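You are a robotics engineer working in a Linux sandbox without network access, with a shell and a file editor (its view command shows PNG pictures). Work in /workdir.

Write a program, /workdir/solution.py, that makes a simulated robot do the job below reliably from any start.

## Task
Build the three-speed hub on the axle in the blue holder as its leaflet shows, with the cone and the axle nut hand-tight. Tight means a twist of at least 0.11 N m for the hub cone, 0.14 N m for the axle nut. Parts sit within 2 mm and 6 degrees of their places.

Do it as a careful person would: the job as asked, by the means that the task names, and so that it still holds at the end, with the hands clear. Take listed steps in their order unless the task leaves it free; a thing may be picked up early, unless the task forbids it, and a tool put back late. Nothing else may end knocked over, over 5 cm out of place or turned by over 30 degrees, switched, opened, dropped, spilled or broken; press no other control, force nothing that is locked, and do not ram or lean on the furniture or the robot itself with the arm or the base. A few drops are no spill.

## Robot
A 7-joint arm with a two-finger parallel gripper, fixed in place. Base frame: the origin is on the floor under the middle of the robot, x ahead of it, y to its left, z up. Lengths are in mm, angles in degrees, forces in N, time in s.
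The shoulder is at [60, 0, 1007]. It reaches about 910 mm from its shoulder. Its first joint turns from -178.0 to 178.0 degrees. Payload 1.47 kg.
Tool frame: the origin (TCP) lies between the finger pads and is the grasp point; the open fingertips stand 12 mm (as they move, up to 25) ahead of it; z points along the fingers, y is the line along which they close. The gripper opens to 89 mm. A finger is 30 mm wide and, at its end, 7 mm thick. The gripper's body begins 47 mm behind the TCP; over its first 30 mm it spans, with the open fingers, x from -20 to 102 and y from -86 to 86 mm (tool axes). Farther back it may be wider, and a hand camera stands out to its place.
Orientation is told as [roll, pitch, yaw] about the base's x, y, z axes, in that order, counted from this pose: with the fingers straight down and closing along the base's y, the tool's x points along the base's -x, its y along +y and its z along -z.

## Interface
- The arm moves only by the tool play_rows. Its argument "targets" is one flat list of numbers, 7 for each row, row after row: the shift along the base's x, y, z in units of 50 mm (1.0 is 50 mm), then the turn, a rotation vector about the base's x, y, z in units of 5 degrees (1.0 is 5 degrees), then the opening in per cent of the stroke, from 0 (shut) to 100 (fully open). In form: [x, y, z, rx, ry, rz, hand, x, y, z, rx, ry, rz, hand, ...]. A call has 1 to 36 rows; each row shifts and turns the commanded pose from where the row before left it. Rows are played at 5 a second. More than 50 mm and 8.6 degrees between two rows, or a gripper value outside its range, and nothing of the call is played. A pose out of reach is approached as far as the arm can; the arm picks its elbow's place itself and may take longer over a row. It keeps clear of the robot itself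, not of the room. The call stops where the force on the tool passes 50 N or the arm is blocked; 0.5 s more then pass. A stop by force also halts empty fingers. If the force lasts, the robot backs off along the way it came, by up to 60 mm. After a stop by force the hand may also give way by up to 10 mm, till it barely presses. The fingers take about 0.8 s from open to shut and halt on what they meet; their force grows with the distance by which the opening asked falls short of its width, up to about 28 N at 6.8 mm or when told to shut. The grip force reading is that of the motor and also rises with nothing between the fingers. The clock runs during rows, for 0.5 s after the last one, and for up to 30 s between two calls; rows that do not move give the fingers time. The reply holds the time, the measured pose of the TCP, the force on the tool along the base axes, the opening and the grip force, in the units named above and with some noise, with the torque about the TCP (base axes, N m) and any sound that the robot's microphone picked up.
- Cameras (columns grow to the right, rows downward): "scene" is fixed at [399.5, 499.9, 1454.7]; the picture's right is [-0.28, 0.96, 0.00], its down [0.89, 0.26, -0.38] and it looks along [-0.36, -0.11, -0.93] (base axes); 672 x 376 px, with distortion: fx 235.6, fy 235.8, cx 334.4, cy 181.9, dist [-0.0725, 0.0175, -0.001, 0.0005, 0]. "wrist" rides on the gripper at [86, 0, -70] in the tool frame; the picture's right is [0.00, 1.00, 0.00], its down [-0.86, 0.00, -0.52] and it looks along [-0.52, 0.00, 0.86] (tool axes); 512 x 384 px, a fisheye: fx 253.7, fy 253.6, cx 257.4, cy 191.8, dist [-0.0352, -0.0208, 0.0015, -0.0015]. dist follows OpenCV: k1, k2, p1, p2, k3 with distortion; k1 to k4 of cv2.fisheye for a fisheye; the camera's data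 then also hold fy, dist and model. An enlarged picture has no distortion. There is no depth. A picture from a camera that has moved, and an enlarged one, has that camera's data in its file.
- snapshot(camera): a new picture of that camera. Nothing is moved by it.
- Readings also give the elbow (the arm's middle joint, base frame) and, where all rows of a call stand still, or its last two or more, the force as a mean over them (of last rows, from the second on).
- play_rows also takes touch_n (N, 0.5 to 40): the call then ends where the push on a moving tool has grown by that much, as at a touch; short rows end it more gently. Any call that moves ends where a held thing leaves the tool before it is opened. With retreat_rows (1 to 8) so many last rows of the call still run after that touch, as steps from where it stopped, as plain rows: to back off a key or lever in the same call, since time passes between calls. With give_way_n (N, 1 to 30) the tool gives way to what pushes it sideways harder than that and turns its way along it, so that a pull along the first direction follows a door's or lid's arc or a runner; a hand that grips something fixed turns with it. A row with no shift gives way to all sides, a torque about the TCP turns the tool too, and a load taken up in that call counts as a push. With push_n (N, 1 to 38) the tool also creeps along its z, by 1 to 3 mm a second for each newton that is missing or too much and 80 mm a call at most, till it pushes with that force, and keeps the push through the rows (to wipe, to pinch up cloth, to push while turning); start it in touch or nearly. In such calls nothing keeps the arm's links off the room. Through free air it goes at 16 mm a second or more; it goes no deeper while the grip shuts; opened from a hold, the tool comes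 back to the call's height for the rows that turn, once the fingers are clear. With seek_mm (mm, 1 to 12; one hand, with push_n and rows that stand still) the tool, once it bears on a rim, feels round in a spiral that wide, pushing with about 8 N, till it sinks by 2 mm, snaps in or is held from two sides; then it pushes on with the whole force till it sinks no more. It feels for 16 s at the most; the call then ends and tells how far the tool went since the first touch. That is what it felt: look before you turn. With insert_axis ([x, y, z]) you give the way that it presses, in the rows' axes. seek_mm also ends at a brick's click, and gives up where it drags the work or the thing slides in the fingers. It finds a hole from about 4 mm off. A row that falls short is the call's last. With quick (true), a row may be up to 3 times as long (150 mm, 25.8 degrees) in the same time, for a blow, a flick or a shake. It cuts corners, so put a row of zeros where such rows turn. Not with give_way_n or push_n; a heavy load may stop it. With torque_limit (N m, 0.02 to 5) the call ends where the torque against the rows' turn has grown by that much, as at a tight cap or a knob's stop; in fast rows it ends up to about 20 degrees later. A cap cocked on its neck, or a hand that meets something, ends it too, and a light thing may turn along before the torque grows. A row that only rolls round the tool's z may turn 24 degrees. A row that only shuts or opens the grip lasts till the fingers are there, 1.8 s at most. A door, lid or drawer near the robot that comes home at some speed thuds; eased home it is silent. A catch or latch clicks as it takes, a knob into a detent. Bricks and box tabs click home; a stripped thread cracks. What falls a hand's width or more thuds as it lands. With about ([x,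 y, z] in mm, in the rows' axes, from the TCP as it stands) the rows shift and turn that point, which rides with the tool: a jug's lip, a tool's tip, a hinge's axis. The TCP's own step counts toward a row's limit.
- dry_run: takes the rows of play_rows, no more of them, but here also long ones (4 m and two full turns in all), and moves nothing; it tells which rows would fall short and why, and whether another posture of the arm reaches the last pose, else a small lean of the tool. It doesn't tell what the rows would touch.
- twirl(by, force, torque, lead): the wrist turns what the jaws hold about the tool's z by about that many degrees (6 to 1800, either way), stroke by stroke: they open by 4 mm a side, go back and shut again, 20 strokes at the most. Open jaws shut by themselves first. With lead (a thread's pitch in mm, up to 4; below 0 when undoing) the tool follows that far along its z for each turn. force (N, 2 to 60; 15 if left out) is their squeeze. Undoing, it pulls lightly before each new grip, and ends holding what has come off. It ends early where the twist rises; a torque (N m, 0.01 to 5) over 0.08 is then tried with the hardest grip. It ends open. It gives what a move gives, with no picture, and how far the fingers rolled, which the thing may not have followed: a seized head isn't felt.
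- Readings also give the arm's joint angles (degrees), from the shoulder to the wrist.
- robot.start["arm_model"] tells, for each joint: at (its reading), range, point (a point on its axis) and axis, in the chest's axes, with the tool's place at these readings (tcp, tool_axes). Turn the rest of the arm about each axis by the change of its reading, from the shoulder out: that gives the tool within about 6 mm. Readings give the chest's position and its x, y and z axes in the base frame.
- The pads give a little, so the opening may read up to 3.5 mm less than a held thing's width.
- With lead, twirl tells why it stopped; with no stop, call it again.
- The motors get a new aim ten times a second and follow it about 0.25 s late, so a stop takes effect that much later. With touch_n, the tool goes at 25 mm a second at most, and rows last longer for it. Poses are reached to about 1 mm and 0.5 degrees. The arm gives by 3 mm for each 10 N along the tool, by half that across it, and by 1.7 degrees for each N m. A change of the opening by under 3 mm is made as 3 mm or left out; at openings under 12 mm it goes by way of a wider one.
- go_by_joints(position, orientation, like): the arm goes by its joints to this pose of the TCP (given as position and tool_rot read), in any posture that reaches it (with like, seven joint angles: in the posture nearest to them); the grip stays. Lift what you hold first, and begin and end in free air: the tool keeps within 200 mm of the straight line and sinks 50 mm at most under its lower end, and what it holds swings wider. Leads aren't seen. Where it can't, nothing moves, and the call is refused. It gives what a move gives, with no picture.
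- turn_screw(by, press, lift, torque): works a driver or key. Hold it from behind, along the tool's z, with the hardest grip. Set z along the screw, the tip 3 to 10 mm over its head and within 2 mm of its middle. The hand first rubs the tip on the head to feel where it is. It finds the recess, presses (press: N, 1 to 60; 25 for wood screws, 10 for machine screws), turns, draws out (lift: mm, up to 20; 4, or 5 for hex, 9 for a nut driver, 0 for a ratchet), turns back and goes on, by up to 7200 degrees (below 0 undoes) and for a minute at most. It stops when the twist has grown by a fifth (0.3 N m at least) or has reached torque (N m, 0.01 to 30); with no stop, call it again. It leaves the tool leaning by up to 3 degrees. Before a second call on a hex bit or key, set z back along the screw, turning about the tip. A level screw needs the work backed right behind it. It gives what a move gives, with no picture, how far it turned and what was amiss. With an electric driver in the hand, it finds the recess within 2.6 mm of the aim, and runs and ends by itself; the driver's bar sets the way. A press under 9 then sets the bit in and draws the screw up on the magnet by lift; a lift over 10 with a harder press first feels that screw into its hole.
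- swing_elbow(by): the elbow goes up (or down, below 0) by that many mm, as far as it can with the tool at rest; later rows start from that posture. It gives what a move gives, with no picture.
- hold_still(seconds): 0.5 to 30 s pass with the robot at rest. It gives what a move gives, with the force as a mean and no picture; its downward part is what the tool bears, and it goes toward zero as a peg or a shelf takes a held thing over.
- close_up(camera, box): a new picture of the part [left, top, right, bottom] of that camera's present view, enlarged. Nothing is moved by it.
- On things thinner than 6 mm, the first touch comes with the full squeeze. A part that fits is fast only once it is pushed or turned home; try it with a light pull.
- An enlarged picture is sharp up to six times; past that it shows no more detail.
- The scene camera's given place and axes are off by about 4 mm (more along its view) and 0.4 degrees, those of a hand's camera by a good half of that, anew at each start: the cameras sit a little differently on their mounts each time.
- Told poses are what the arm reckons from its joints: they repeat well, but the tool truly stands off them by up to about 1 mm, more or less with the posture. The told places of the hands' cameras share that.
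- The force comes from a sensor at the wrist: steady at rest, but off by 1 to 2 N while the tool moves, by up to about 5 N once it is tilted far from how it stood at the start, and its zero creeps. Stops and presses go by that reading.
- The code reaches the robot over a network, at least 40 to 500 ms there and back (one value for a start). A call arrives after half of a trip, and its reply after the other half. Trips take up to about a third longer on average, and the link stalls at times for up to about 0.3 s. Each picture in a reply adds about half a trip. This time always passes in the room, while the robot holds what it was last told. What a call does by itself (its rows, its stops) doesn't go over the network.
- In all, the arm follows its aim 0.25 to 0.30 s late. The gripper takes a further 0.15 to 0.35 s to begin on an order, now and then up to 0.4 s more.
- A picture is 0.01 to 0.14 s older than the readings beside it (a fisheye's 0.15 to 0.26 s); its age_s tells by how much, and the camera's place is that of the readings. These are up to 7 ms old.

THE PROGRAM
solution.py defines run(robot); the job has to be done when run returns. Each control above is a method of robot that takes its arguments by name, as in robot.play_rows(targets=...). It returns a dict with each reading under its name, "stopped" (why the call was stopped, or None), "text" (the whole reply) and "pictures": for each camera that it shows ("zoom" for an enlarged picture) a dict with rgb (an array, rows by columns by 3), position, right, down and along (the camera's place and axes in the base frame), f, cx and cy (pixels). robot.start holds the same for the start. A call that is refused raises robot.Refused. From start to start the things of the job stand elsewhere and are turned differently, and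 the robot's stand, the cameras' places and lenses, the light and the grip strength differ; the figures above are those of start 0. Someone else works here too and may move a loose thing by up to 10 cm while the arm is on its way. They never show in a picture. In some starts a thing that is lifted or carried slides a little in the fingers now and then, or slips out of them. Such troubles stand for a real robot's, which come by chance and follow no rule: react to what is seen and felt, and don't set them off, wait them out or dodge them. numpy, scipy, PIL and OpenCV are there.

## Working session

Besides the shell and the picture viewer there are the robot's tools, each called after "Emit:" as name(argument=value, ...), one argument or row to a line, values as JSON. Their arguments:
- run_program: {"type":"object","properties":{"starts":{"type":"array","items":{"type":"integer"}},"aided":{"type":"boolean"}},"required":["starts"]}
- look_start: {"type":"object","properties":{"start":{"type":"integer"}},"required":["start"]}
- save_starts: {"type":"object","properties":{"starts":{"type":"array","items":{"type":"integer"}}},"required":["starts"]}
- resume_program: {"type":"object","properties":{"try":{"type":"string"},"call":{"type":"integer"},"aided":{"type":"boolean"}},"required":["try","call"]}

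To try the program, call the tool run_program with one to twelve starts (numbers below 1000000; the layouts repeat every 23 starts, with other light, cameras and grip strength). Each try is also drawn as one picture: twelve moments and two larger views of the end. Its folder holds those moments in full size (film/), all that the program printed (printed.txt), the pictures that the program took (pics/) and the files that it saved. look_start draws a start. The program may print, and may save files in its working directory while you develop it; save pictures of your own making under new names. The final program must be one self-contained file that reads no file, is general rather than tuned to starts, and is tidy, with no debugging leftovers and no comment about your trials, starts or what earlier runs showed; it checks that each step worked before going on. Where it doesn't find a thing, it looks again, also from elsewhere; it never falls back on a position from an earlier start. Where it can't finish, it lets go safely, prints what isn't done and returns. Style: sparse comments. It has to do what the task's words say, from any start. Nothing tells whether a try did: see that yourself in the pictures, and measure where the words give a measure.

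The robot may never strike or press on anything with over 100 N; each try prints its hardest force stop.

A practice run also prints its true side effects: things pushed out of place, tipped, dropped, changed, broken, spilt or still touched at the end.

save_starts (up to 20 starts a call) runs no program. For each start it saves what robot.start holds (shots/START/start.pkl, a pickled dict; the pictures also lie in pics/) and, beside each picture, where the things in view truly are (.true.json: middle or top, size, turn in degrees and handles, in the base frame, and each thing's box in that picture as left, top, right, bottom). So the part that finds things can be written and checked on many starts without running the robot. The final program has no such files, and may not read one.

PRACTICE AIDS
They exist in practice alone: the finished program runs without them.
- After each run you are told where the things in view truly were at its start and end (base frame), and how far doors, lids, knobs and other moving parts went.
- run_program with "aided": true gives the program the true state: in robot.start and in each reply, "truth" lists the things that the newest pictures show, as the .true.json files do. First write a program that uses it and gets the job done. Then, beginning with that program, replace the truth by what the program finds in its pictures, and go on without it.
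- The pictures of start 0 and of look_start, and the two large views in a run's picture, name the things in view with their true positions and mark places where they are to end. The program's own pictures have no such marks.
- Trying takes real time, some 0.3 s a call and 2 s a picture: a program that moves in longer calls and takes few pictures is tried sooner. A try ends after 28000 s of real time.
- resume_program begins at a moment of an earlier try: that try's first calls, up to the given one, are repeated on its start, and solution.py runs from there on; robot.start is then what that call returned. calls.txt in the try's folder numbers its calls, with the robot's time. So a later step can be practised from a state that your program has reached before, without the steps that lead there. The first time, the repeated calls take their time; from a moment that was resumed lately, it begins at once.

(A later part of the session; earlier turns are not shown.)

```bash
cd /workdir/dev/src; cat 30_vision.py 40_arm.py
```

```text
# ---- Pictures ----

class View:
    """A picture with its camera; mount is the camera's true shift and turn off the told ones, in its own axes."""

    def __init__(self, picture, mount=np.zeros(6)):
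        self.picture = picture
        self.rgb = np.asarray(picture["rgb"])
        self.focal = picture["f"]
        self.centre = vec(picture["cx"], picture["cy"])
        told = np.array([picture["right"], picture["down"], picture["along"]], float).T
        self.told_axes = Rotation.from_matrix(told).as_matrix()
        self.screens = []
        self.fields = {}
        self.remount(mount)

    def remount(self, mount):
        self.eye = np.array(self.picture["position"], float) + self.told_axes @ mount[:3]
        self.axes = self.told_axes @ turn(mount[3:])

    def project(self, points):
        local = (points - self.eye) @ self.axes
        flat, depth = local[..., :2], local[..., 2:]
        k = self.picture.get("dist")
        if k is None:
            return self.centre + self.focal * flat / np.maximum(depth, 1e-3)
        side = np.linalg.norm(flat, axis=-1, keepdims=True) + 1e-9
        angle = np.arctan2(side, depth)
        r = angle if self.picture["model"] == "fisheye" else np.tan(np.minimum(angle, 1.3))
        r = np.where(angle < 1.2, r * (1 + k[0] * r ** 2 + k[1] * r ** 4), 9)
        return self.centre + self.focal * flat / side * r

    def on_level(self, pixel, z):
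        ray = self.axes @ vec(*((pixel - self.centre) / self.focal), 1)
        return self.eye + ray * (z - self.eye[2]) / ray[2]

    def middle_on(self, z):
        return self.on_level(np.array(self.rgb.shape[1::-1]) / 2, z)

    def scale_at(self, point):
        return self.focal / ((point - self.eye) @ self.axes[:, 2])

    def frames(self, points):
        pixels = self.project(points)
        return ((pixels > 3) & (pixels < np.array(self.rgb.shape[1::-1]) - 4)).all(-1)

    def shows(self, points):
        seen = self.frames(points)
        for screen in self.screens:
            seen &= ~screen(points, self.eye)
        return seen

    def sample(self, image, pixels):
        grid = np.asarray(pixels, np.float32)
        grid = grid if grid.ndim == 3 else grid[None]
        values = cv2.remap(image, grid, None, cv2.INTER_LINEAR, borderMode=cv2.BORDER_REPLICATE)
        return values if np.ndim(pixels) == 3 else values[0]

    @cached_property
    def tones(self):
        smooth = cv2.GaussianBlur(self.rgb.astype(np.float32), (0, 0), 0.7)
        return np.log(smooth + 20)

    def field(self, shrink):
        """Edge directions as doubled angles, of length near 1 on any clear edge."""
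        if shrink not in self.fields:
            image = cv2.GaussianBlur(self.tones, (0, 0), 0.5 * shrink)[::shrink, ::shrink]
            gx, gy = cv2.Scharr(image, -1, 1, 0) / 32, cv2.Scharr(image, -1, 0, 1) / 32
            xx, yy, xy = (gx * gx).mean(2), (gy * gy).mean(2), (gx * gy).mean(2)
            power = xx + yy
            floor = 0.012 ** 2 + 3 * np.median(power) + 0.35 * cv2.GaussianBlur(power, (0, 0), 1.5)
            self.fields[shrink] = np.dstack([xx - yy, 2 * xy]) / (power + floor)[..., None]
        return self.fields[shrink]

    def outline(self, shape, pose):
        """The shape's edges in this picture: own-frame points, pixels and normals."""
        axes = axes_of(pose)
        points, tangents = shape.edges((self.eye - pose[:3]) @ axes)
        world = points @ axes.T + pose[:3]
        seen = self.shows(world)
        pixels = self.project(world[seen])
        way = self.project(world[seen] + 0.1 * tangents[seen] @ axes.T) - pixels
        way /= np.linalg.norm(way, axis=1)[:, None] + 1e-9
        return points[seen], pixels, way[:, ::-1] * (1, -1)

    def shrink_at(self, point):
        return max(1, int(round(self.scale_at(point) / 3.5)))

    def agreement(self, shape, pose):
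        """Share of the shape's edges that the picture shows."""
        _, pixels, normals = self.outline(shape, pose)
        if len(pixels) < 20:
            return 0.0
        shrink = self.shrink_at(pose[:3])
        return float((self.sample(self.field(shrink), pixels / shrink) * doubled(normals)).sum(1).mean())

    def nearest_edges(self, pixels, normals, reach):
        """Distance along each normal to the best edge near by, and how clear that edge is."""
        steps = np.arange(-np.ceil(reach) - 1.5, np.ceil(reach) + 2, 0.5)
        lines = pixels[:, None] + steps[:, None] * normals[:, None]
        side = normals[:, None, ::-1] * (1, -1)
        profile = sum(self.sample(self.tones, lines + k * side) for k in (-1, 0, 1)) / 3
        slope = np.sqrt(((profile[:, 4:] - profile[:, :-4]) ** 2).mean(2)) / 2
        before, here, after, steps = slope[:, :-2], slope[:, 1:-1], slope[:, 2:], steps[3:-3]
        merit = np.sqrt(here) * ((here >= before) & (here > after)) * np.exp(-(steps / reach) ** 2)
        row, best = np.arange(len(pixels)), merit.argmax(1)
        before, here, after = before[row, best], here[row, best], after[row, best]
        fine = np.clip(0.25 * (after - before) / np.maximum(2 * here - before - after, 1e-6), -0.25, 0.25)
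        return steps[best] + fine, (merit[row, best] > 0) * here ** 2 / (here ** 2 + 0.025 ** 2)


def doubled(normals):
    return np.c_[normals[:, 0] ** 2 - normals[:, 1] ** 2, 2 * normals[:, 0] * normals[:, 1]].astype(np.float32)


def slide(view, shape, pose, reach):
    """Slides the shape over its level, up to reach; gives the best agreement and pose."""
    _, pixels, normals = view.outline(shape, pose)
    if len(pixels) < 20:
        return 0.0, pose
    middle = pose[:3] + axes_of(pose)[:, 2] * shape.points[:, 2].mean()
    shrink = view.shrink_at(middle)
    span = int(np.ceil(reach * view.scale_at(middle) / shrink))
    field = np.pad(view.field(shrink).transpose(2, 0, 1), ((0, 0), (span, span + 1), (span, span + 1)))
    size = 2 * span + 1
    total = np.zeros((size, size), np.float32)
    for (u, v), (a, b) in zip(np.rint(pixels / shrink).astype(int).tolist(), doubled(normals).tolist()):
        total += a * field[0, v:v + size, u:u + size] + b * field[1, v:v + size, u:u + size]
    v, u = np.unravel_index(total.argmax(), total.shape)
    moved = pose.copy()
    moved[:3] += view.on_level(view.project(middle) + shrink * vec(u - span, v - span), middle[2]) - middle
    return float(total[v, u]) / len(pixels), moved


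def adjust(sightings, start, slack, place, reaches=(0.7, 0.5, 0.35, 0.25, 0.25)):
    """Fits numbers to the edges of (view, shape) pairs. place(numbers) gives the pose for each pair;
    slack is how far each number is likely to be off its start."""
    slack = np.array(slack, float)
    numbers, free = np.array(start, float), np.flatnonzero(slack)
    for reach in reaches:
        marks, gaps, weights = [], [], []
        for (view, shape), pose in zip(sightings, place(numbers)):
            points, pixels, normals = view.outline(shape, pose)
            scale = view.scale_at(pose[:3])
            marks.append((view, points, normals / scale))
            if len(points):
                width = max(reach * scale, 1.2)
                gap, weight = view.nearest_edges(pixels, normals, 1.5 * width)
                gaps.append(gap / scale)
                weights.append(weight / (1 + (1.5 * gap / width) ** 2) ** 2)
        if not gaps:
            break

        def across(trial):
            return np.concatenate([(view.project(points @ axes_of(pose).T + pose[:3]) * normals).sum(1)
                                   for (view, points, normals), pose in zip(marks, place(trial))])

        base = across(numbers)
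        slopes = np.array([(across(numbers + 0.01 * np.eye(len(numbers))[i]) - base) / 0.01 for i in free])
        weighted = slopes * np.concatenate(weights) / 0.25 ** 2
        firm = slack[free] ** -2.0
        numbers[free] += np.linalg.solve(weighted @ slopes.T + np.diag(firm),
                                         weighted @ np.concatenate(gaps) + firm * (start - numbers)[free])
    place(numbers)
    return numbers


def refine(views, shape, pose, slack=(3, 3, 0, 5, 0, 0)):
    slack = np.array(slack) * (1, 1, 1, shape.fold > 0, 1, 1)
    pose = adjust([(view, shape) for view in views], pose, slack, lambda numbers: [numbers] * len(views))
    return np.mean([view.agreement(shape, pose) for view in views]), pose


def yaw_trials(shape, pose):
    if not shape.fold:
        return [pose]
    count = int(np.clip(2 * np.pi * shape.radius / shape.fold / 0.6, 5, 24))
    return [pose + vec(0, 0, 0, 360 / shape.fold * k / count, 0, 0) for k in range(count)]


def best_of(results):
    return max(results, key=lambda result: result[0])


def match(view, shape, pose, reach, any_yaw=True, slack=(3, 3, 0, 5, 0, 0)):
    trials = yaw_trials(shape, pose) if any_yaw else [pose]
    return refine([view], shape, best_of(slide(view, shape, trial, reach) for trial in trials)[1], slack)


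def solve_mount(views, shape, poses, level):
    """The camera mount under which all views agree on one pose of the shape on that level; gives both."""
    marks = shape.points[::10]
    seen = [view.project(marks @ axes_of(pose).T + pose[:3]) for view, pose in zip(views, poses)]
    start = np.r_[np.mean(poses, 0)[:2], level, poses[0][3], np.zeros(8)]
    slack = vec(20, 20, 0.01, 10, 0.1, 0.1, 2.5, 2.5, 2.5, 0.3, 0.3, 0.3)

    def place(numbers):
        for view in views:
            view.remount(numbers[6:])
        return [numbers[:6]] * len(views)

    def misfit(numbers):
        world = marks @ axes_of(place(numbers)[0]).T + numbers[:3]
        return np.concatenate([(view.project(world) - pixels).ravel() / 3 for view, pixels in zip(views, seen)]
                              + [(numbers - start) / slack])

    numbers = adjust([(view, shape) for view in views], least_squares(misfit, start).x, slack, place)
    return numbers[6:], numbers[:6]


# ---- Arm ----

CAMERA = vec(86, 0, -70)
PALM = 47.0
STROKE = 88.8


class Trouble(Exception):
    """The job cannot go on."""


class Setback(Trouble):
    """Something went amiss that another attempt may put right."""


def tip_reach(width):
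    """How far the fingertips stand ahead of the TCP at this opening."""
    return np.sqrt(54.67 ** 2 - ((width - 18.8) / 2) ** 2) - 29.87


def hand_axes(facing, lean=0.0):
    """Fingers down with the camera on the side of facing; lean swings the fingertips to that side."""
    return turn([0, 0, facing]) @ turn([0, -lean, 0]) @ OVER


def hand_points(width):
    """Points that fill the fingers, their links, the body and the camera, in the tool's frame."""
    tip, half = tip_reach(width), width / 2
    boxes = [((-15, half, tip - 8), (15, half + 7, tip), 3.5), ((-15, half, -25), (15, half + 16, tip - 8), 6),
             ((-15, half, -75), (15, 54 + 0.38 * width, -25), 9), ((-27, 0, -80), (30, 52, -PALM), 9),
             ((-58, 0, -120), (-30, 18, -81), 9), ((30, 0, -120), (108, 16, -64), 9), ((-45, 0, -290), (45, 52, -80), 15)]
    points = np.vstack([np.stack(np.meshgrid(*[np.linspace(a, b, int((b - a) / step) + 2) for a, b in zip(low, high)]),
                                 -1).reshape(-1, 3) for low, high, step in boxes])
    return np.vstack([points, points * (1, -1, 1)])


class Arm:
    def __init__(self, robot):
        self.robot = robot
        self.mount = np.zeros(6)
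        self.note(robot.start)
        self.aim, self.aim_axes = self.at.copy(), self.axes.copy()
        self.opening = STROKE
        self.held_width = 0.0
        self.lens, self.camera_places, self.camera_facings = robot.start["pictures"]["wrist"], [], []
        self.note_camera(View(self.lens))
        joints = np.array(robot.start["arm_model"]["point"])
        self.shoulder = joints[0] + robot.start["chest position"]
        self.upper_arm, self.forearm = np.linalg.norm(joints[[3, 5]] - joints[[1, 3]], axis=1)
        self.span = self.upper_arm + self.forearm
        hand = np.array(robot.start["arm_model"]["tcp"]) - joints[5]
        self.hand_length = abs(hand @ robot.start["arm_model"]["axis"][6])
        self.hand_offset = np.sqrt(hand @ hand - self.hand_length ** 2)

    def note(self, reply):
        self.reply = reply
        self.at = np.array(reply["position"], float)
        self.axes = Rotation.from_euler("xyz", reply["tool_rot"], degrees=True).as_matrix() @ hand_axes(180)
        self.force = np.array(reply["force"], float)
        self.twist = reply["ft_torque"][2]
        self.width = reply["grip_width"]
        self.joints = reply["joint angles"]
        self.stopped = reply["stopped"]

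    def note_camera(self, view):
        self.camera_places.append((view.picture["position"] - self.at) @ self.axes)
        self.camera_facings.append(self.axes.T @ view.told_axes)

    def call(self, control, **arguments):
        """Runs a control after which the commanded pose is where the tool stands."""
        self.note(getattr(self.robot, control)(**arguments))
        self.aim, self.aim_axes = self.at.copy(), self.axes.copy()

    def outward(self, point):
        return bearing(point[:2] - self.shoulder[:2])

    def wrist_angle(self, at, axes):
        return wrap(self.outward(at - self.hand_length * axes[:, 2]) - bearing(axes[:, 1]) - 90)

    def wrist(self, at, axes):
        flange = at - self.hand_length * axes[:, 2]
        inward = np.cross(axes[:, 2], np.cross(self.shoulder - flange, axes[:, 2]))
        return flange + self.hand_offset * inward / (np.linalg.norm(inward) + 1e-6)

    def stretch(self, at, axes):
        return np.linalg.norm(self.wrist(at, axes) - self.shoulder)

    def reaches(self, at, axes, spare=6.0):
        return (apart(self.wrist(at, axes), self.shoulder) > 190 and self.stretch(at, axes) < self.span - spare
                and abs(self.wrist_angle(at, axes)) < 160)

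    def steady(self, at, axes):
        """With the upper arm upright and the hand in line with the forearm, the arm is near a singular posture."""
        stretch, to_wrist = self.stretch(at, axes), self.wrist(at, axes) - self.shoulder
        spread = np.arccos(min(1, (self.upper_arm ** 2 + stretch ** 2 - self.forearm ** 2) / (2 * self.upper_arm * stretch)))
        rise = np.arcsin(to_wrist[2] / stretch) + spread
        forearm = to_wrist - self.upper_arm * (np.cos(rise) * heading(bearing(to_wrist)) + np.sin(rise) * UP)
        bend = np.arccos(np.clip(forearm @ axes[:, 2] / np.linalg.norm(forearm), -1, 1))
        return np.hypot(np.degrees(rise) - 80, np.degrees(bend)) > 19

    def forearm_points(self, at, axes):
        wrist = self.wrist(at, axes)
        way = (self.shoulder - wrist) / self.stretch(at, axes)
        underside = [55 * (np.cross(way, UP) * np.sin(a) - UP * np.cos(a)) for a in np.linspace(-1.5, 1.5, 13)]
        return (wrist + np.arange(-50, 200, 12)[:, None, None] * way + underside).reshape(-1, 3)

    def within_reach(self, at, axes):
        while self.stretch(at, axes) > self.span - 12:
            at = at - 3 * heading(self.outward(at))
        return at

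    def follow(self, poses, step=40.0, rest=0, **options):
        """Plays straight rows through (position, axes) poses; tells whether the call was stopped."""
        rows, at, axes = [], self.aim, self.aim_axes
        hand = float(np.clip(100 * self.opening / STROKE, 0, 100))
        for next_at, next_axes in poses:
            shift, swing = next_at - at, turn_between(axes, next_axes)
            count = int(max(1, np.ceil(np.linalg.norm(shift) / step), np.ceil(np.linalg.norm(swing) / 8)))
            rows += [[*(shift / count / 50), *(swing / count / 5), hand]] * count
            at, axes = next_at, next_axes
        rows += [[0, 0, 0, 0, 0, 0, hand]] * rest
        for batch in np.array_split(rows, -(-len(rows) // 36)):
            self.note(self.robot.play_rows(targets=batch.ravel().tolist(), **options))
            if self.stopped:
                break
        if self.stopped and shift.any():
            at = at + shift * ((self.at - at) @ shift) / (shift @ shift)
        if (np.linalg.norm(self.at - at) > 4 or np.linalg.norm(turn_between(self.axes, axes)) > 2
                or "the measured one" in (self.stopped or "")):
            at, axes = self.at, self.axes
        self.aim, self.aim_axes = np.array(at, float), axes
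        if self.held_width and (self.width < self.held_width - 3.5 or "left the tool" in (self.stopped or "")):
            self.held_width = 0.0
            raise Setback("the part slipped from the fingers")
        return bool(self.stopped)

    def move(self, at, axes=None, **options):
        return self.follow([(np.array(at, float), self.aim_axes if axes is None else axes)], **options)

    def shift(self, by, **options):
        return self.move(self.aim + by, **options)

    def trust_readings(self, share):
        self.aim = self.aim + share * (self.at - self.aim)
        self.aim_axes = turn(share * turn_between(self.aim_axes, self.axes)) @ self.aim_axes

    def swing_to(self, start, end, count=1):
        """Poses between two poses that turn the wrist the way its range allows, and mostly while it leans little."""
        (at, axes), (end_at, end_axes) = start, end
        facing, end_facing = bearing(axes[:, 1]) + 90, bearing(end_axes[:, 1]) + 90
        lean, end_lean = np.degrees(np.arcsin([axes[2, 0], end_axes[2, 0]]))
        rough = (wrap(self.outward(end_at) - self.outward(at))
                 + self.wrist_angle(at, axes) - self.wrist_angle(end_at, end_axes))
        swing = rough + wrap(end_facing - facing - rough)
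        early = np.clip((abs(end_lean) - abs(lean)) / 40, -1, 1)
        pace = np.hypot(swing * (1 + abs(early)), end_lean - lean)
        count = int(max(count, np.linalg.norm(end_at - at) // 30 + 1, pace // 7.5 + 1))
        return [(at + (end_at - at) * k, hand_axes(facing + swing * k * (1 + early * (1 - k)), lean + (end_lean - lean) * k))
                for k in np.arange(1, count) / count] + [end]

    def grip(self, opening):
        self.opening = float(np.clip(opening, 0, STROKE))
        self.move(self.aim, rest=2)

    def settle(self, at, axes, within=0.3, tries=8):
        """Comes down on a pose until it stands there; the joints stick at shorter steps."""
        bias = np.zeros(3)
        for attempt in range(tries):
            dodge = heading(self.outward(at) + 90) * 2.0 * (attempt > 0)
            self.follow([(at + bias + dodge + 3 * UP, axes), (at + bias + 1.5 * UP, axes), (at + bias, axes)], rest=1)
            if apart(self.at, at) < within * (1 + attempt / tries):
                break
            bias -= (self.at - at) / (attempt + 1.5)

    def snapshot(self, camera):
        return View(self.robot.snapshot(camera=camera)["pictures"][camera], self.mount * (camera == "wrist"))

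    def look(self, points, margin):
        """An enlarged wrist picture round these points; the tool's pose is taken anew from its camera."""
        place, facing = np.mean(self.camera_places, 0), Rotation.from_matrix(self.camera_facings).mean().as_matrix()
        camera_axes = self.axes @ facing
        wide = View(dict(self.lens, position=self.at + self.axes @ place, right=camera_axes[:, 0],
                         down=camera_axes[:, 1], along=camera_axes[:, 2]), self.mount)
        rim = np.vstack([camera_axes.T[:2], -camera_axes.T[:2]]) * margin
        pixels = wide.project((np.atleast_2d(points)[:, None] + rim).reshape(-1, 3))
        middle, half = (pixels.min(0) + pixels.max(0)) / 2, max(np.ptp(pixels, axis=0).max() / 2, 42)
        size = np.array(wide.rgb.shape[1::-1])
        middle = np.clip(middle, 30, size - 30)
        box = [int(v) for v in (*np.maximum(middle - half, 0), *np.minimum(middle + half, size))]
        view = View(self.robot.close_up(camera="wrist", box=box)["pictures"]["zoom"], self.mount)
        self.note_camera(view)
        self.axes = view.told_axes @ facing.T
        self.at = view.picture["position"] - self.axes @ place
        view.screens.append(self.finger_screen())
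        return view

    def finger_screen(self):
        at, axes, half, tip = self.at, self.axes, self.width / 2, tip_reach(self.width)

        def hides(points, eye):
            start = (points - at) @ axes
            rays = (eye - at) @ axes - start + 1e-9
            hidden = np.zeros(points.shape[:-1], bool)
            for near, far in ((half - 0.3, half + 14), (-half + 0.3, -half - 14)):
                a, b = (vec(-16.5, near, -60) - start) / rays, (vec(16.5, far, tip + 0.5) - start) / rays
                hidden |= np.maximum(a, b).min(-1) > np.maximum(np.minimum(a, b).max(-1), 0)
            return hidden

        return hides
```

```bash
cd /workdir/dev/src; cat 50_find.py 70_bench.py
```

```text
# ---- Finding things ----

BENCH_GUESS = 740.0
BOARD_TOP, OTHERS_TOP = 13.0, 50.0
MAT_FRONT, MAT_END, ZONE_END = -230.0, -345.0, 415.0
MAP_CELL = 2.0
MAP_BACK, MAP_LEFT = np.arange(-300, 420, MAP_CELL), np.arange(-440, 600, MAP_CELL)


def level_grid(origin, angle, along, across):
    a, b = np.meshgrid(along, across, indexing="ij")
    return origin + a[..., None] * heading(angle) + b[..., None] * heading(angle + 90)


def disc(radius):
    return cv2.getStructuringElement(cv2.MORPH_ELLIPSE, (2 * int(radius) + 1,) * 2)


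def is_green(rgb):
    r, g, b = np.moveaxis(rgb + 3.0, -1, 0)
    return (g > 1.08 * r) & (g > 1.03 * b)


def blue_plates(view):
    """Rough poses of blue plates of the holder's size on a green mat, the likeliest first."""
    grid = level_grid(vec(0, 0, BENCH_GUESS + 10), 0, np.arange(-900, 1000, 3.0), np.arange(-950, 950, 3.0))
    top = view.sample(view.rgb, view.project(grid)) * view.shows(grid)[..., None]
    r, g, b = np.moveaxis(top + 3.0, -1, 0)
    blue = cv2.morphologyEx(np.uint8((b > 1.35 * r) & (b > 1.15 * g)), cv2.MORPH_CLOSE, disc(3))
    count, labels, stats, _ = cv2.connectedComponentsWithStats(blue)
    plates = []
    for i in range(1, count):
        area = 9 * stats[i, 4]
        if not 2500 < area < 12000:
            continue
        blob = np.uint8(labels == i)
        green = is_green(top[cv2.dilate(blob, disc(10)) > cv2.dilate(blob, disc(3))]).mean()
        (x, y), (length, width), angle = cv2.minAreaRect(np.float32(grid[blob > 0][:, :2]))
        if green > 0.4:
            plates.append((green - abs(area / 6500 - 1), vec(x, y, BENCH_GUESS, angle + 90 * (length > width), 0, 0)))
    return [pose for _, pose in sorted(plates, key=lambda plate: -plate[0])]


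def paints(rgb, mat, scale):
    """Masks of the colours that parts have, told against the mat's colour."""
    ratio = np.log((cv2.GaussianBlur(rgb.astype(np.float32), (0, 0), 0.8) + 2) / np.float32(mat + 2))
    red, light, blue = ratio[..., 0] - ratio[..., 1], ratio[..., 1], ratio[..., 2] - ratio[..., 1]
    plain = (red > 0.11) & (red < 0.38) & (blue > -0.02) & (blue < 0.42)
    black = (plain & (light < -0.25)) | (plain & (blue > red) & (light < 0.1)) | (light < -1.1)
    steel = plain & (light > -0.6) & (blue < red + 0.01)
    gold = (blue < -0.3) & (blue < -0.95 * red)
    near_gold, near_steel = (cv2.dilate(np.uint8(mask), disc(reach * scale + 0.5)) > 0
                             for mask, reach in ((gold, 1.5), (steel, 2.5)))
    return {"black": black, "steel": steel, "grey": black | steel, "gold": gold, "balls": near_gold & near_steel,
            "copper": (red > 0.42) & (blue < -0.1) & (blue > -0.85 * red),
            "red": (red > 0.62) & (blue < -0.1) & (blue > -0.85 * red),
            "wood": (red > 0.36) & (red < 0.62) & (blue < -0.08) & (blue > -0.8 * red),
            "mat": np.hypot(red, blue) < 0.11}


def cover_of(view, mask, shape, pose, spill=1.0):
    """Share of the shape's silhouette that the mask covers, less its share of a band round it."""
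    axes = axes_of(pose)
    middle = shape.middle(pose)
    span = np.linspace(-1, 1, 48) * (np.hypot(shape.radius, shape.height / 2) * 1.05 + 4)
    across = np.linalg.svd((middle - view.eye)[None])[2][1:]
    grid = (middle + span[:, None, None] * across[0] + span[:, None] * across[1]).reshape(-1, 3)
    inside = shape.hides((2 * grid - view.eye - pose[:3]) @ axes, (view.eye - pose[:3]) @ axes)
    band = cv2.dilate(np.uint8(inside).reshape(48, 48), disc(4 / (span[1] - span[0]) + 0.5)).ravel() > inside
    seen, values = view.shows(grid), view.sample(np.float32(mask), view.project(grid))
    if min((seen & inside).sum(), (seen & band).sum()) < 10:
        return 0.0
    return float(values[seen & inside].mean() - spill * values[seen & band].mean())


def ring_spots(view, mask, inner, outer, z, count=5):
    """Where the mask shows rings of these radii on that level."""
    cell = max(outer / 14, 0.6)
    middle = view.middle_on(z)
    span = 0.9 * len(view.rgb) / view.scale_at(middle)
    grid = level_grid(middle, 0, np.arange(-span, span, cell), np.arange(-span, span, cell))
    top = view.sample(np.float32(mask), view.project(grid)) * view.frames(grid)
    reach = int((outer + 5) / cell)
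    r = cell * np.hypot(*np.mgrid[-reach:reach + 1, -reach:reach + 1])
    ring, hole, rim = (r > inner) & (r < outer), r < inner - 1, (r > outer + 1) & (r < outer + 5)
    merit = cv2.filter2D(top, -1, ring / ring.sum() - 0.25 * hole / hole.sum() - 0.75 * rim / rim.sum())
    peaks = (merit > 0.25) & (merit >= cv2.dilate(merit, disc(reach // 2)))
    return grid[peaks][np.argsort(-merit[peaks])[:count]]


def parts_in(view, mat, level, names=LOOKS):
    """The upright parts that a picture of the bench shows."""
    masks, found = paints(view.rgb, mat, view.scale_at(view.middle_on(level))), []
    for name in names:
        paint, (inner, outer, z), least_edges, least_cover = LOOKS[name]
        for spot in ring_spots(view, masks[paint], inner, outer, level + z):
            part = Part(name, np.r_[spot - z * UP, 0, 0, 0])
            around = view.project(spot + np.c_[circle(outer + 5), np.zeros(120)])
            if name in ON_PEGS and view.sample(np.float32(masks["wood"]), around).mean() > 0.4:
                part.pose[:3] = view.on_level(view.project(spot), level + PEG_TOP + z) - z * UP
            if any(apart(other.pose, spot) < other.shape.radius > outer + 10 for other in found) or not part.in_view(view, 1):
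                continue
            if part.shape.fold != 4 and cover_of(view, masks[paint], part.shape, part.pose) < 0.6 * least_cover:
                continue
            edges, part.pose = match(view, part.shape, part.pose, 3)
            cover = cover_of(view, masks[paint], part.shape, part.pose)
            if edges > least_edges and cover > least_cover:
                part.score = edges + cover / 2 + part.shape.radius / 200
                found.append(part)
    return distinct(found)


def distinct(parts):
    kept = []
    for part in sorted(parts, key=lambda part: -part.score):
        if all(apart(part.pose, other.pose) > max(part.shape.radius, other.shape.radius) + 2 for other in kept):
            kept.append(part)
    return kept


def blob_middles(views, masks, radius, grid, count=3):
    """The points of the grid at which all views show a blob of that size."""
    r = np.hypot(*np.mgrid[-13:14, -13:14])
    kernel = (r < 8) / (r < 8).sum() - (abs(r - 11.5) < 2) / (abs(r - 11.5) < 2).sum()
    votes = []
    for view, mask in zip(views, masks):
        shrink = 8 / (radius * view.scale_at(grid.mean(0)))
        small = cv2.resize(np.float32(mask), None, fx=shrink, fy=shrink, interpolation=cv2.INTER_AREA)
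        pixels = (view.project(grid) + 0.5) * shrink - 0.5
        blobs = cv2.filter2D(small, -1, kernel, borderType=cv2.BORDER_CONSTANT)
        votes.append(map_coordinates(blobs, pixels.T[::-1], order=1) * view.frames(grid))
    votes, middles = np.mean(votes, 0) + np.min(votes, 0), []
    while len(middles) < count and votes.max() > 0.25:
        middles.append(grid[votes.argmax()])
        votes[np.linalg.norm((grid - middles[-1]) * (1, 1, 0.4), axis=1) < 1.3 * radius] = 0
    return middles


def fill_blob(views, masks, shape, middle, axes, may_tilt=True):
    """Moves the shape until its silhouettes match the masks."""
    def cover(middle, axes):
        return sum(cover_of(view, mask, shape, shape.centred(middle, axes)) for view, mask in zip(views, masks))

    best = cover(middle, axes)
    for step in (2, 2, 1, 0.5):
        for way in np.vstack([np.eye(6), -np.eye(6)]) * step * vec(1, 1, 2, 5 * may_tilt, 5 * may_tilt, 0):
            while way.any():
                trial = middle + way[:3], axes @ turn(way[3:])
                score = cover(*trial)
                if score <= best:
                    break
                best, (middle, axes) = score, trial
    return middle, axes


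def fit_freely(views, shape, middle, axes):
    """Fits the edges of a shape that may lie any way round; gives their agreement and the pose."""
    def sharpness(trial):
        return sum(slide(view, shape, shape.centred(middle, trial), 1.5)[0] for view in views)

    axes = max((axes @ axes_of(spin) for spin in yaw_trials(shape, np.zeros(6))), key=sharpness)

    def place(numbers):
        return [shape.centred(numbers[:3], axes @ turn(numbers[3:]))] * len(views)

    numbers = adjust([(view, shape) for view in views], np.r_[middle, 0, 0, 0], (3, 3, 3, 10, 10, 5 * (shape.fold > 0)),
                     place, (1.2, 1, 0.7, 0.7, 0.5, 0.35, 0.25, 0.25))
    pose = place(numbers)[0]
    return np.mean([view.agreement(shape, pose) for view in views]), pose


def attitudes(views, masks, shape, middle):
    """Likely ways in which the shape lies in the blob, as (middle, axes)."""
    def cover(axes):
        return sum(cover_of(view, mask, shape, shape.centred(middle, axes)) for view, mask in zip(views, masks))

    for base in (np.eye(3), OVER)[:1 if shape.reversible else 2]:
        yield fill_blob(views, masks, shape, middle, base, False)
        for tilts, every in (((15, 30, 50), 30), ((90,), 20)):
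            trials = [turn(tilt * heading(way)) @ base for tilt in tilts for way in range(0, 360, every)]
            best = max(trials[:9] if 90 in tilts else trials, key=cover)
            yield fill_blob(views, masks, shape, middle, best)


def find_fallen(views, masks, shape, grid):
    """The (merit, pose) of each way in which the shape may lie with its middle among these points."""
    starts = [start for middle in blob_middles(views, masks, shape.radius, grid)
              for start in attitudes(views, masks, shape, middle)]
    centre, reach = grid.mean(0), np.ptp(grid[:, 0]) / 2
    levels = [slide(views[0], shape, vec(*centre[:2], z, 0, 0, 0), reach)[1] for z in np.unique(grid[:, 2])]
    level = max(levels, key=lambda pose: sum(slide(view, shape, pose, 2)[0] for view in views))
    fits = []
    for start in starts + [(shape.middle(level), np.eye(3))]:
        edges, pose = fit_freely(views, shape, *start)
        cover, colour = (np.mean([cover_of(view, mask, shape, pose, spill) for view, mask in zip(views, masks)])
                         for spill in (1, 0))
        log('  fallen', edges, cover, colour, pose)
        if edges + cover / 2 > 0.62 or (edges > 0.42 and colour > 0.5):
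            fits.append((edges + cover / 2, pose))
    return fits


def mat_colour(view):
    return np.median(view.rgb[is_green(view.rgb)], axis=0)


def fixture_heights(views, grid):
    """Heights over the map of what is no loose part: leaflets, boards, the holder and the other job's things."""
    bare, wood = np.zeros((2, *grid.shape[:2]), bool)
    for view in views:
        masks, pixels, framed = paints(view.rgb, mat_colour(view), 1), view.project(grid), view.frames(grid)
        bare |= framed & (view.sample(np.float32(masks["mat"]), pixels) > 0.5)
        wood |= framed & (view.sample(np.float32(masks["wood"]), pixels) > 0.5)
    back, left = np.meshgrid(MAP_BACK, MAP_LEFT, indexing="ij")
    leaflets = cv2.morphologyEx(np.uint8(~bare & (back > 90) & (left > MAT_END)), cv2.MORPH_OPEN, np.ones((45, 45)))
    heights = np.minimum(2.3 * MAP_CELL * np.cumsum(np.maximum.accumulate(leaflets, 0), 0), 350)
    wood = cv2.morphologyEx(cv2.morphologyEx(np.uint8(wood & ~bare), cv2.MORPH_OPEN, disc(2)), cv2.MORPH_CLOSE, disc(9))
    others = cv2.dilate(cv2.morphologyEx(np.uint8(~bare & (left > ZONE_END)), cv2.MORPH_OPEN, disc(2)), disc(2))
    for area, height in (((wood > 0) & (back > MAT_FRONT) & (left > MAT_END + 20), BOARD_TOP), (others > 0, OTHERS_TOP),
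                         ((abs(back) < 35) & (abs(left) < 49), 12), (left < MAT_END - 60, OTHERS_TOP)):
        heights[area] = np.maximum(heights[area], height)
    return np.float32(heights)


# ---- The bench ----

class Bench:
    """Knows where things are, and gets the hand about among them."""

    def __init__(self, robot):
        self.arm = Arm(robot)
        self.level = BENCH_GUESS
        self.axle = None
        self.back = 0.0
        self.mat = None
        self.fixtures = None
        self.loose = []
        self.stack = []

    @property
    def tip(self):
        return self.axle + AXLE_TOP * UP

    def fly(self, at, axes, by_way_of=()):
        """A move through free air."""
        arm = self.arm
        for _ in range(3):
            path = [*by_way_of, (at, axes)] if by_way_of else arm.swing_to((arm.aim, arm.aim_axes), (at, axes))
            if arm.follow(path, rest=1) and (by_way_of or "force" in arm.stopped):
                break
            by_way_of = ()
            arm.trust_readings(0.3)
            if np.linalg.norm(arm.at - at) < 3 and np.linalg.norm(turn_between(arm.axes, axes)) < 1.5:
                return
            arm.trust_readings(1)
        log('fly failed', arm.stopped, arm.at, at, arm.joints)
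        raise Setback("the arm does not get to its aim")

    def square_up(self, direction):
        """Brings the arm into its plain posture, high over the bench and facing that way."""
        at = self.arm.shoulder + 420 * heading(direction)
        self.arm.call("go_by_joints", position=[float(at[0]), float(at[1]), float(self.level + 380)],
                      orientation=[0.0, 0.0, float(wrap(direction - 180))], like=[float(direction), 0, 0, 90, 0, 90, 0])

    def overlook(self, target, distance, radius, least_slant=0, aside=0):
        """A picture of the bench round the target, from as nearly straight above as the arm reaches."""
        arm, facing = self.arm, self.arm.outward(target)
        for distance in range(distance, 450, 25):
            for slant in range(least_slant, 60, 3):
                axes = hand_axes(facing, 16 + slant)
                eye = target + turn([0, 0, facing]) @ turn([0, -slant, 0]) @ vec(0, aside, 1) * distance
                if arm.stretch(eye - axes @ CAMERA, axes) < arm.span - 15:
                    break
            if self.fixtures is None or self.headroom(self.heights(10), hand_points(60), eye - axes @ CAMERA, axes) > 12:
                break
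        (self.fly if self.fixtures is None else self.travel)(eye - axes @ CAMERA, axes)
        view = arm.look(target, radius)
        if self.axle is not None:
            view.screens.append(screen_of(np.r_[self.axle, 0, 0, 0], *self.hub_tubes()))
        return view

    def holder_guesses(self):
        for picture in self.arm.robot.start["pictures"].values():
            yield from blue_plates(View(picture))[:1]
        for direction in (0, 45, 90, -45, -90, 135, -135):
            try:
                self.square_up(direction)
            except self.arm.robot.Refused:
                continue
            self.fly(self.arm.aim + 60 * heading(direction), hand_axes(direction, 35))
            for camera in ("wrist", "scene"):
                yield from blue_plates(self.arm.snapshot(camera))[:1]

    def find_holder(self):
        for guess in self.holder_guesses():
            self.square_up(self.arm.outward(guess))
            view = self.overlook(guess[:3], 400, 110)
            trials = [np.r_[view.on_level(view.project(guess[:3]), guess[2] + rise), guess[3] + twist, 0, 0]
                      for rise in range(-40, 41, 10) for twist in range(-8, 9, 2)]
            score, pose = refine([view], HOLDER, best_of(slide(view, HOLDER, trial, 45) for trial in trials)[1],
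                                 (5, 5, 10, 3, 0, 0))
            log('holder', score, pose)
            if score > 0.25:
                self.axle, self.level, self.mat = pose[:3], pose[2], mat_colour(view)
                self.back = self.arm.outward(pose) + wrap(pose[3] - self.arm.outward(pose), 180)
                return
        raise Trouble("the blue holder was not found")

    def calibrate(self):
        """Finds the camera's true mount from views all round the axle, and the bench's height by touch."""
        arm, views, poses = self.arm, [], []
        outward = arm.outward(self.axle)
        for side, out, aside, up in ((-135, 0, 0, 45), (-45, 10, 35, 95), (45, 10, -35, 95), (135, 0, 0, 45), (0, 0, 0, 40)):
            facing = outward + side
            at = self.tip + out * heading(facing) + aside * heading(facing + 90) + up * UP
            self.fly(arm.within_reach(at, hand_axes(facing)), hand_axes(facing))
            view = arm.look([self.tip, self.axle + 10 * UP], 22)
            score, pose = match(view, HOLDER, np.r_[self.axle, self.back, 0, 0], 14, False, (5, 5, 8, 3, 0.5, 0.5))
            log('cal', score, pose)
            if score > 0.25:
                views.append(view)
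                poses.append(pose)
                self.axle = np.mean(poses, 0)[:3]
        if len(views) < 3:
            raise Trouble("the axle was not made out")
        arm.move(self.tip - (PALM - 12) * UP, step=10, touch_n=4)
        if not (arm.stopped or arm.shift(-25 * UP, step=1, touch_n=3)):
            raise Trouble("the axle was not felt")
        arm.move(arm.aim, rest=1)
        self.level = arm.at[2] + PALM - AXLE_TOP
        arm.shift(90 * UP)
        arm.mount, pose = solve_mount(views, HOLDER, poses, self.level)
        self.axle, self.back = pose[:3], pose[3]
        log('mount', arm.mount, pose, [view.agreement(HOLDER, pose) for view in views])

    def at(self, back, left):
        return self.axle + back * heading(self.back) + left * heading(self.back + 90)

    def survey_spots(self):
        return ([self.at(-125, left) for left in (-210, -10, 190, 390)]
                + [self.at(80, left) for left in (390, 190, -10, -210)])

    def local(self, points):
        return (points - self.axle) @ turn([0, 0, self.back])

    def hub_tubes(self):
        return [(0, 5, 0, AXLE_TOP), (0, 12, 0, 46), (0, 30, 0, 30)] + [
            (0, part.shape.radius + apart(part.pose, self.axle), 0, part.pose[2] + part.shape.height - self.level)
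            for part in self.stack]

    def cells(self, points):
        cells = np.rint((self.local(points)[..., :2] - (MAP_BACK[0], MAP_LEFT[0])) / MAP_CELL).astype(int)
        return tuple(np.moveaxis(np.clip(cells, 0, (len(MAP_BACK) - 1, len(MAP_LEFT) - 1)), -1, 0))

    def round_about(self, centre, radius):
        back, left, _ = self.local(centre)
        return np.hypot(MAP_BACK[:, None] - back, MAP_LEFT - left) < radius

    def mat_in(self, view):
        return mat_colour(view) if is_green(view.rgb).mean() > 0.15 else self.mat

    def paint_of(self, name, view):
        return paints(view.rgb, self.mat_in(view), view.scale_at(view.middle_on(self.level)))[LOOKS[name][0]]

    def survey(self, names):
        """Maps the bench and finds these parts; a look-alike among the other job's things is taken only at need."""
        views = [self.overlook(spot, 390, 150) for spot in self.survey_spots()]
        self.fixtures = fixture_heights(views, level_grid(self.axle, self.back, MAP_BACK, MAP_LEFT))
        found = distinct([part for view in views for part in parts_in(view, self.mat_in(view), self.level)])
        for part in sorted(found, key=lambda part: self.local(part.middle)[1] > ZONE_END):
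            if sum(other.name == part.name for other in self.loose) < names.count(part.name):
                self.loose.append(part)
                self.fixtures[self.round_about(part.middle, part.shape.radius + 10) & (self.fixtures == OTHERS_TOP)] = 0
        for name in LOOKS:
            for _ in range(names.count(name) - sum(part.name == name for part in self.loose)):
                part = self.search(name, None)
                self.loose += [part] if part else []
        for part in self.loose: log('loose', part.name, part.score, part.pose)

    def examine(self, name, spot, reach):
        """Looks closely for the part about a spot, upright or fallen."""
        shape, views = SHAPES[name], []
        for aside in (0.35, -0.35):
            views.append(self.overlook(spot, 180, shape.radius + reach + 8, -12, aside))
            standing = np.r_[spot[:2], self.level, 0, 0, 0]
            score, pose = match(views[0], shape, standing, 8)
            if score > 0.5 and (shape.reversible or match(views[0], shape, shape.upturned(standing), 8)[0] < score - 0.1):
                return Part(name, pose, score)
        span = np.arange(-reach, reach + 1, 2.0)
        floor = level_grid(vec(*spot[:2], self.level), 0, span, span).reshape(-1, 3)
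        supports = self.heights(shape.radius)
        tops = supports[self.cells(floor)] + max(shape.radius, shape.height / 2) + 3
        grid = np.vstack([floor[tops > z] + z * UP for z in np.arange(1, tops.max(), 3)])
        parts = []
        for merit, pose in find_fallen(views, [self.paint_of(name, view) for view in views], shape, grid):
            if shape.reversible and lean_of(pose) > 90:
                pose = shape.upturned(pose)
            if lean_of(pose) < 4:
                pose = np.r_[shape.middle(pose) - shape.height / 2 * UP, pose[3], 0, 0]
            lowest = Part(name, pose).hull[:, 2].min() - self.level
            unsupported = max(0, -lowest - 1, lowest - supports[self.cells(shape.middle(pose))] - 1)
            if unsupported < 5:
                parts.append(Part(name, raised(pose, -lowest * (lowest < 2)), merit - 0.04 * unsupported))
        return max(parts, key=lambda part: part.score, default=None)

    def take_stock(self, view):
        """The upright parts in a picture; those that were moved get their new place, and the map the mat it shows."""
        seen, grid = parts_in(view, self.mat_in(view), self.level), level_grid(self.axle, self.back, MAP_BACK, MAP_LEFT)
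        bare = view.sample(np.float32(paints(view.rgb, self.mat_in(view), 1)["mat"]), view.project(grid)) > 0.5
        self.fixtures[cv2.morphologyEx(np.uint8(bare & view.frames(grid) & (MAP_BACK > 90)[:, None] & (MAP_LEFT < ZONE_END)),
                                       cv2.MORPH_CLOSE, disc(22)) > 0] = 0
        for part in self.loose:
            like = [other for other in seen if other.name == part.name and apart(other.pose, part.pose) < 125]
            if like and part.name not in ("planet gear", "small ball cage"):
                nearest = min(like, key=lambda other: apart(other.pose, part.pose))
                if apart(nearest.pose, part.pose) > 5 and self.fixtures[self.cells(nearest.middle)] < OTHERS_TOP:
                    part.pose = nearest.pose
        return seen

    def search(self, name, near):
        """Looks for one more such part: round the place where it was last, on the hub, then all over the bench."""
        tried, (_, (inner, outer, z), _, _) = [], LOOKS[name]
        centre = self.axle if near is None else np.r_[near[:2], self.level]
        sweeps = [] if near is None else [(centre, 260, 75, -12), (centre, 370, 150, -6)]
        sweeps += [(spot, 390, 150, 0) for spot in sorted(self.survey_spots(), key=lambda spot: apart(spot, centre))]
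        sweeps += [(self.at(-40, left), 370, 240, 0) for left in (-290, -100, 100, 300, 490)]
        for count, sweep in enumerate(sweeps):
            view = self.overlook(*sweep)
            mask = self.paint_of(name, view)
            spots = [part.middle for part in self.take_stock(view) if part.name == name]
            spots += [*ring_spots(view, mask, inner, outer, self.level + z, 8)]
            for spot in spots:
                known = [(part.middle, part.shape.radius - outer / 2) for part in self.loose] + tried
                if (self.fixtures[self.cells(spot)] < 30 and view.shows(spot[None])[0] and all(
                        np.linalg.norm(view.project(spot) - view.project(at)) > (max(size, 0) + 8) * view.scale_at(at)
                        for at, size in known)):
                    tried.append((spot, outer))
                    part = self.examine(name, spot, 16)
                    log('examine', spot, part and part.pose)
                    if part and all(apart(part.middle, other.middle) > 4 for other in self.loose if other.name == name):
                        return part
            if count == 1 and apart(centre, self.axle) < 130:
                part = self.examine(name, self.axle + 75 * UP, 50)
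                log('examine hub', part and part.pose)
                if part and all(np.linalg.norm(part.middle - other.middle) > 4 for other in self.stack):
                    return part
        return None

    def heights(self, margin, skip=None):
        """A map of how high things stand, each made wider by the margin."""
        heights = self.fixtures.copy()
        columns = [(self.axle, radius, top) for _, radius, _, top in self.hub_tubes()]
        columns += [(part.middle, part.shape.radius, part.hull[:, 2].max() - self.level)
                    for part in self.loose if part is not skip]
        for centre, radius, top in columns:
            within = self.round_about(centre, radius + 1.5)
            heights[within] = np.maximum(heights[within], top)
        if skip:
            heights[heights < skip.hull[:, 2].min() - self.level + 2] = 0
        return cv2.dilate(heights, disc(margin / MAP_CELL))

    def headroom(self, heights, body, at, axes):
        """How far the hand (body, in the tool's frame) and the forearm stay over whatever stands on the bench."""
        points = np.vstack([body @ axes.T + at, self.arm.forearm_points(at, axes)])
        under = heights[self.cells(points)]
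        return np.min(points[:, 2] - self.level - under, where=under > 0, initial=99)

    def travel(self, at, axes):
        """Goes up as far as needed to pass over everything, across and down."""
        arm, heights = self.arm, self.heights(10)
        body = np.vstack([hand_points(arm.width), hand_points(arm.opening)])
        for cruise in np.arange(min(arm.aim[2], at[2]), self.level + 420, 20):
            start, end = ((arm.within_reach(np.r_[p[:2], cruise], a) if cruise > p[2] + 1 else p, a)
                          for p, a in ((arm.aim, arm.aim_axes), (at, axes)))
            path = [start] + arm.swing_to(start, end)
            if all(self.headroom(heights, body, *pose) > 8 for pose in path):
                break
        self.fly(at, axes, path)
```

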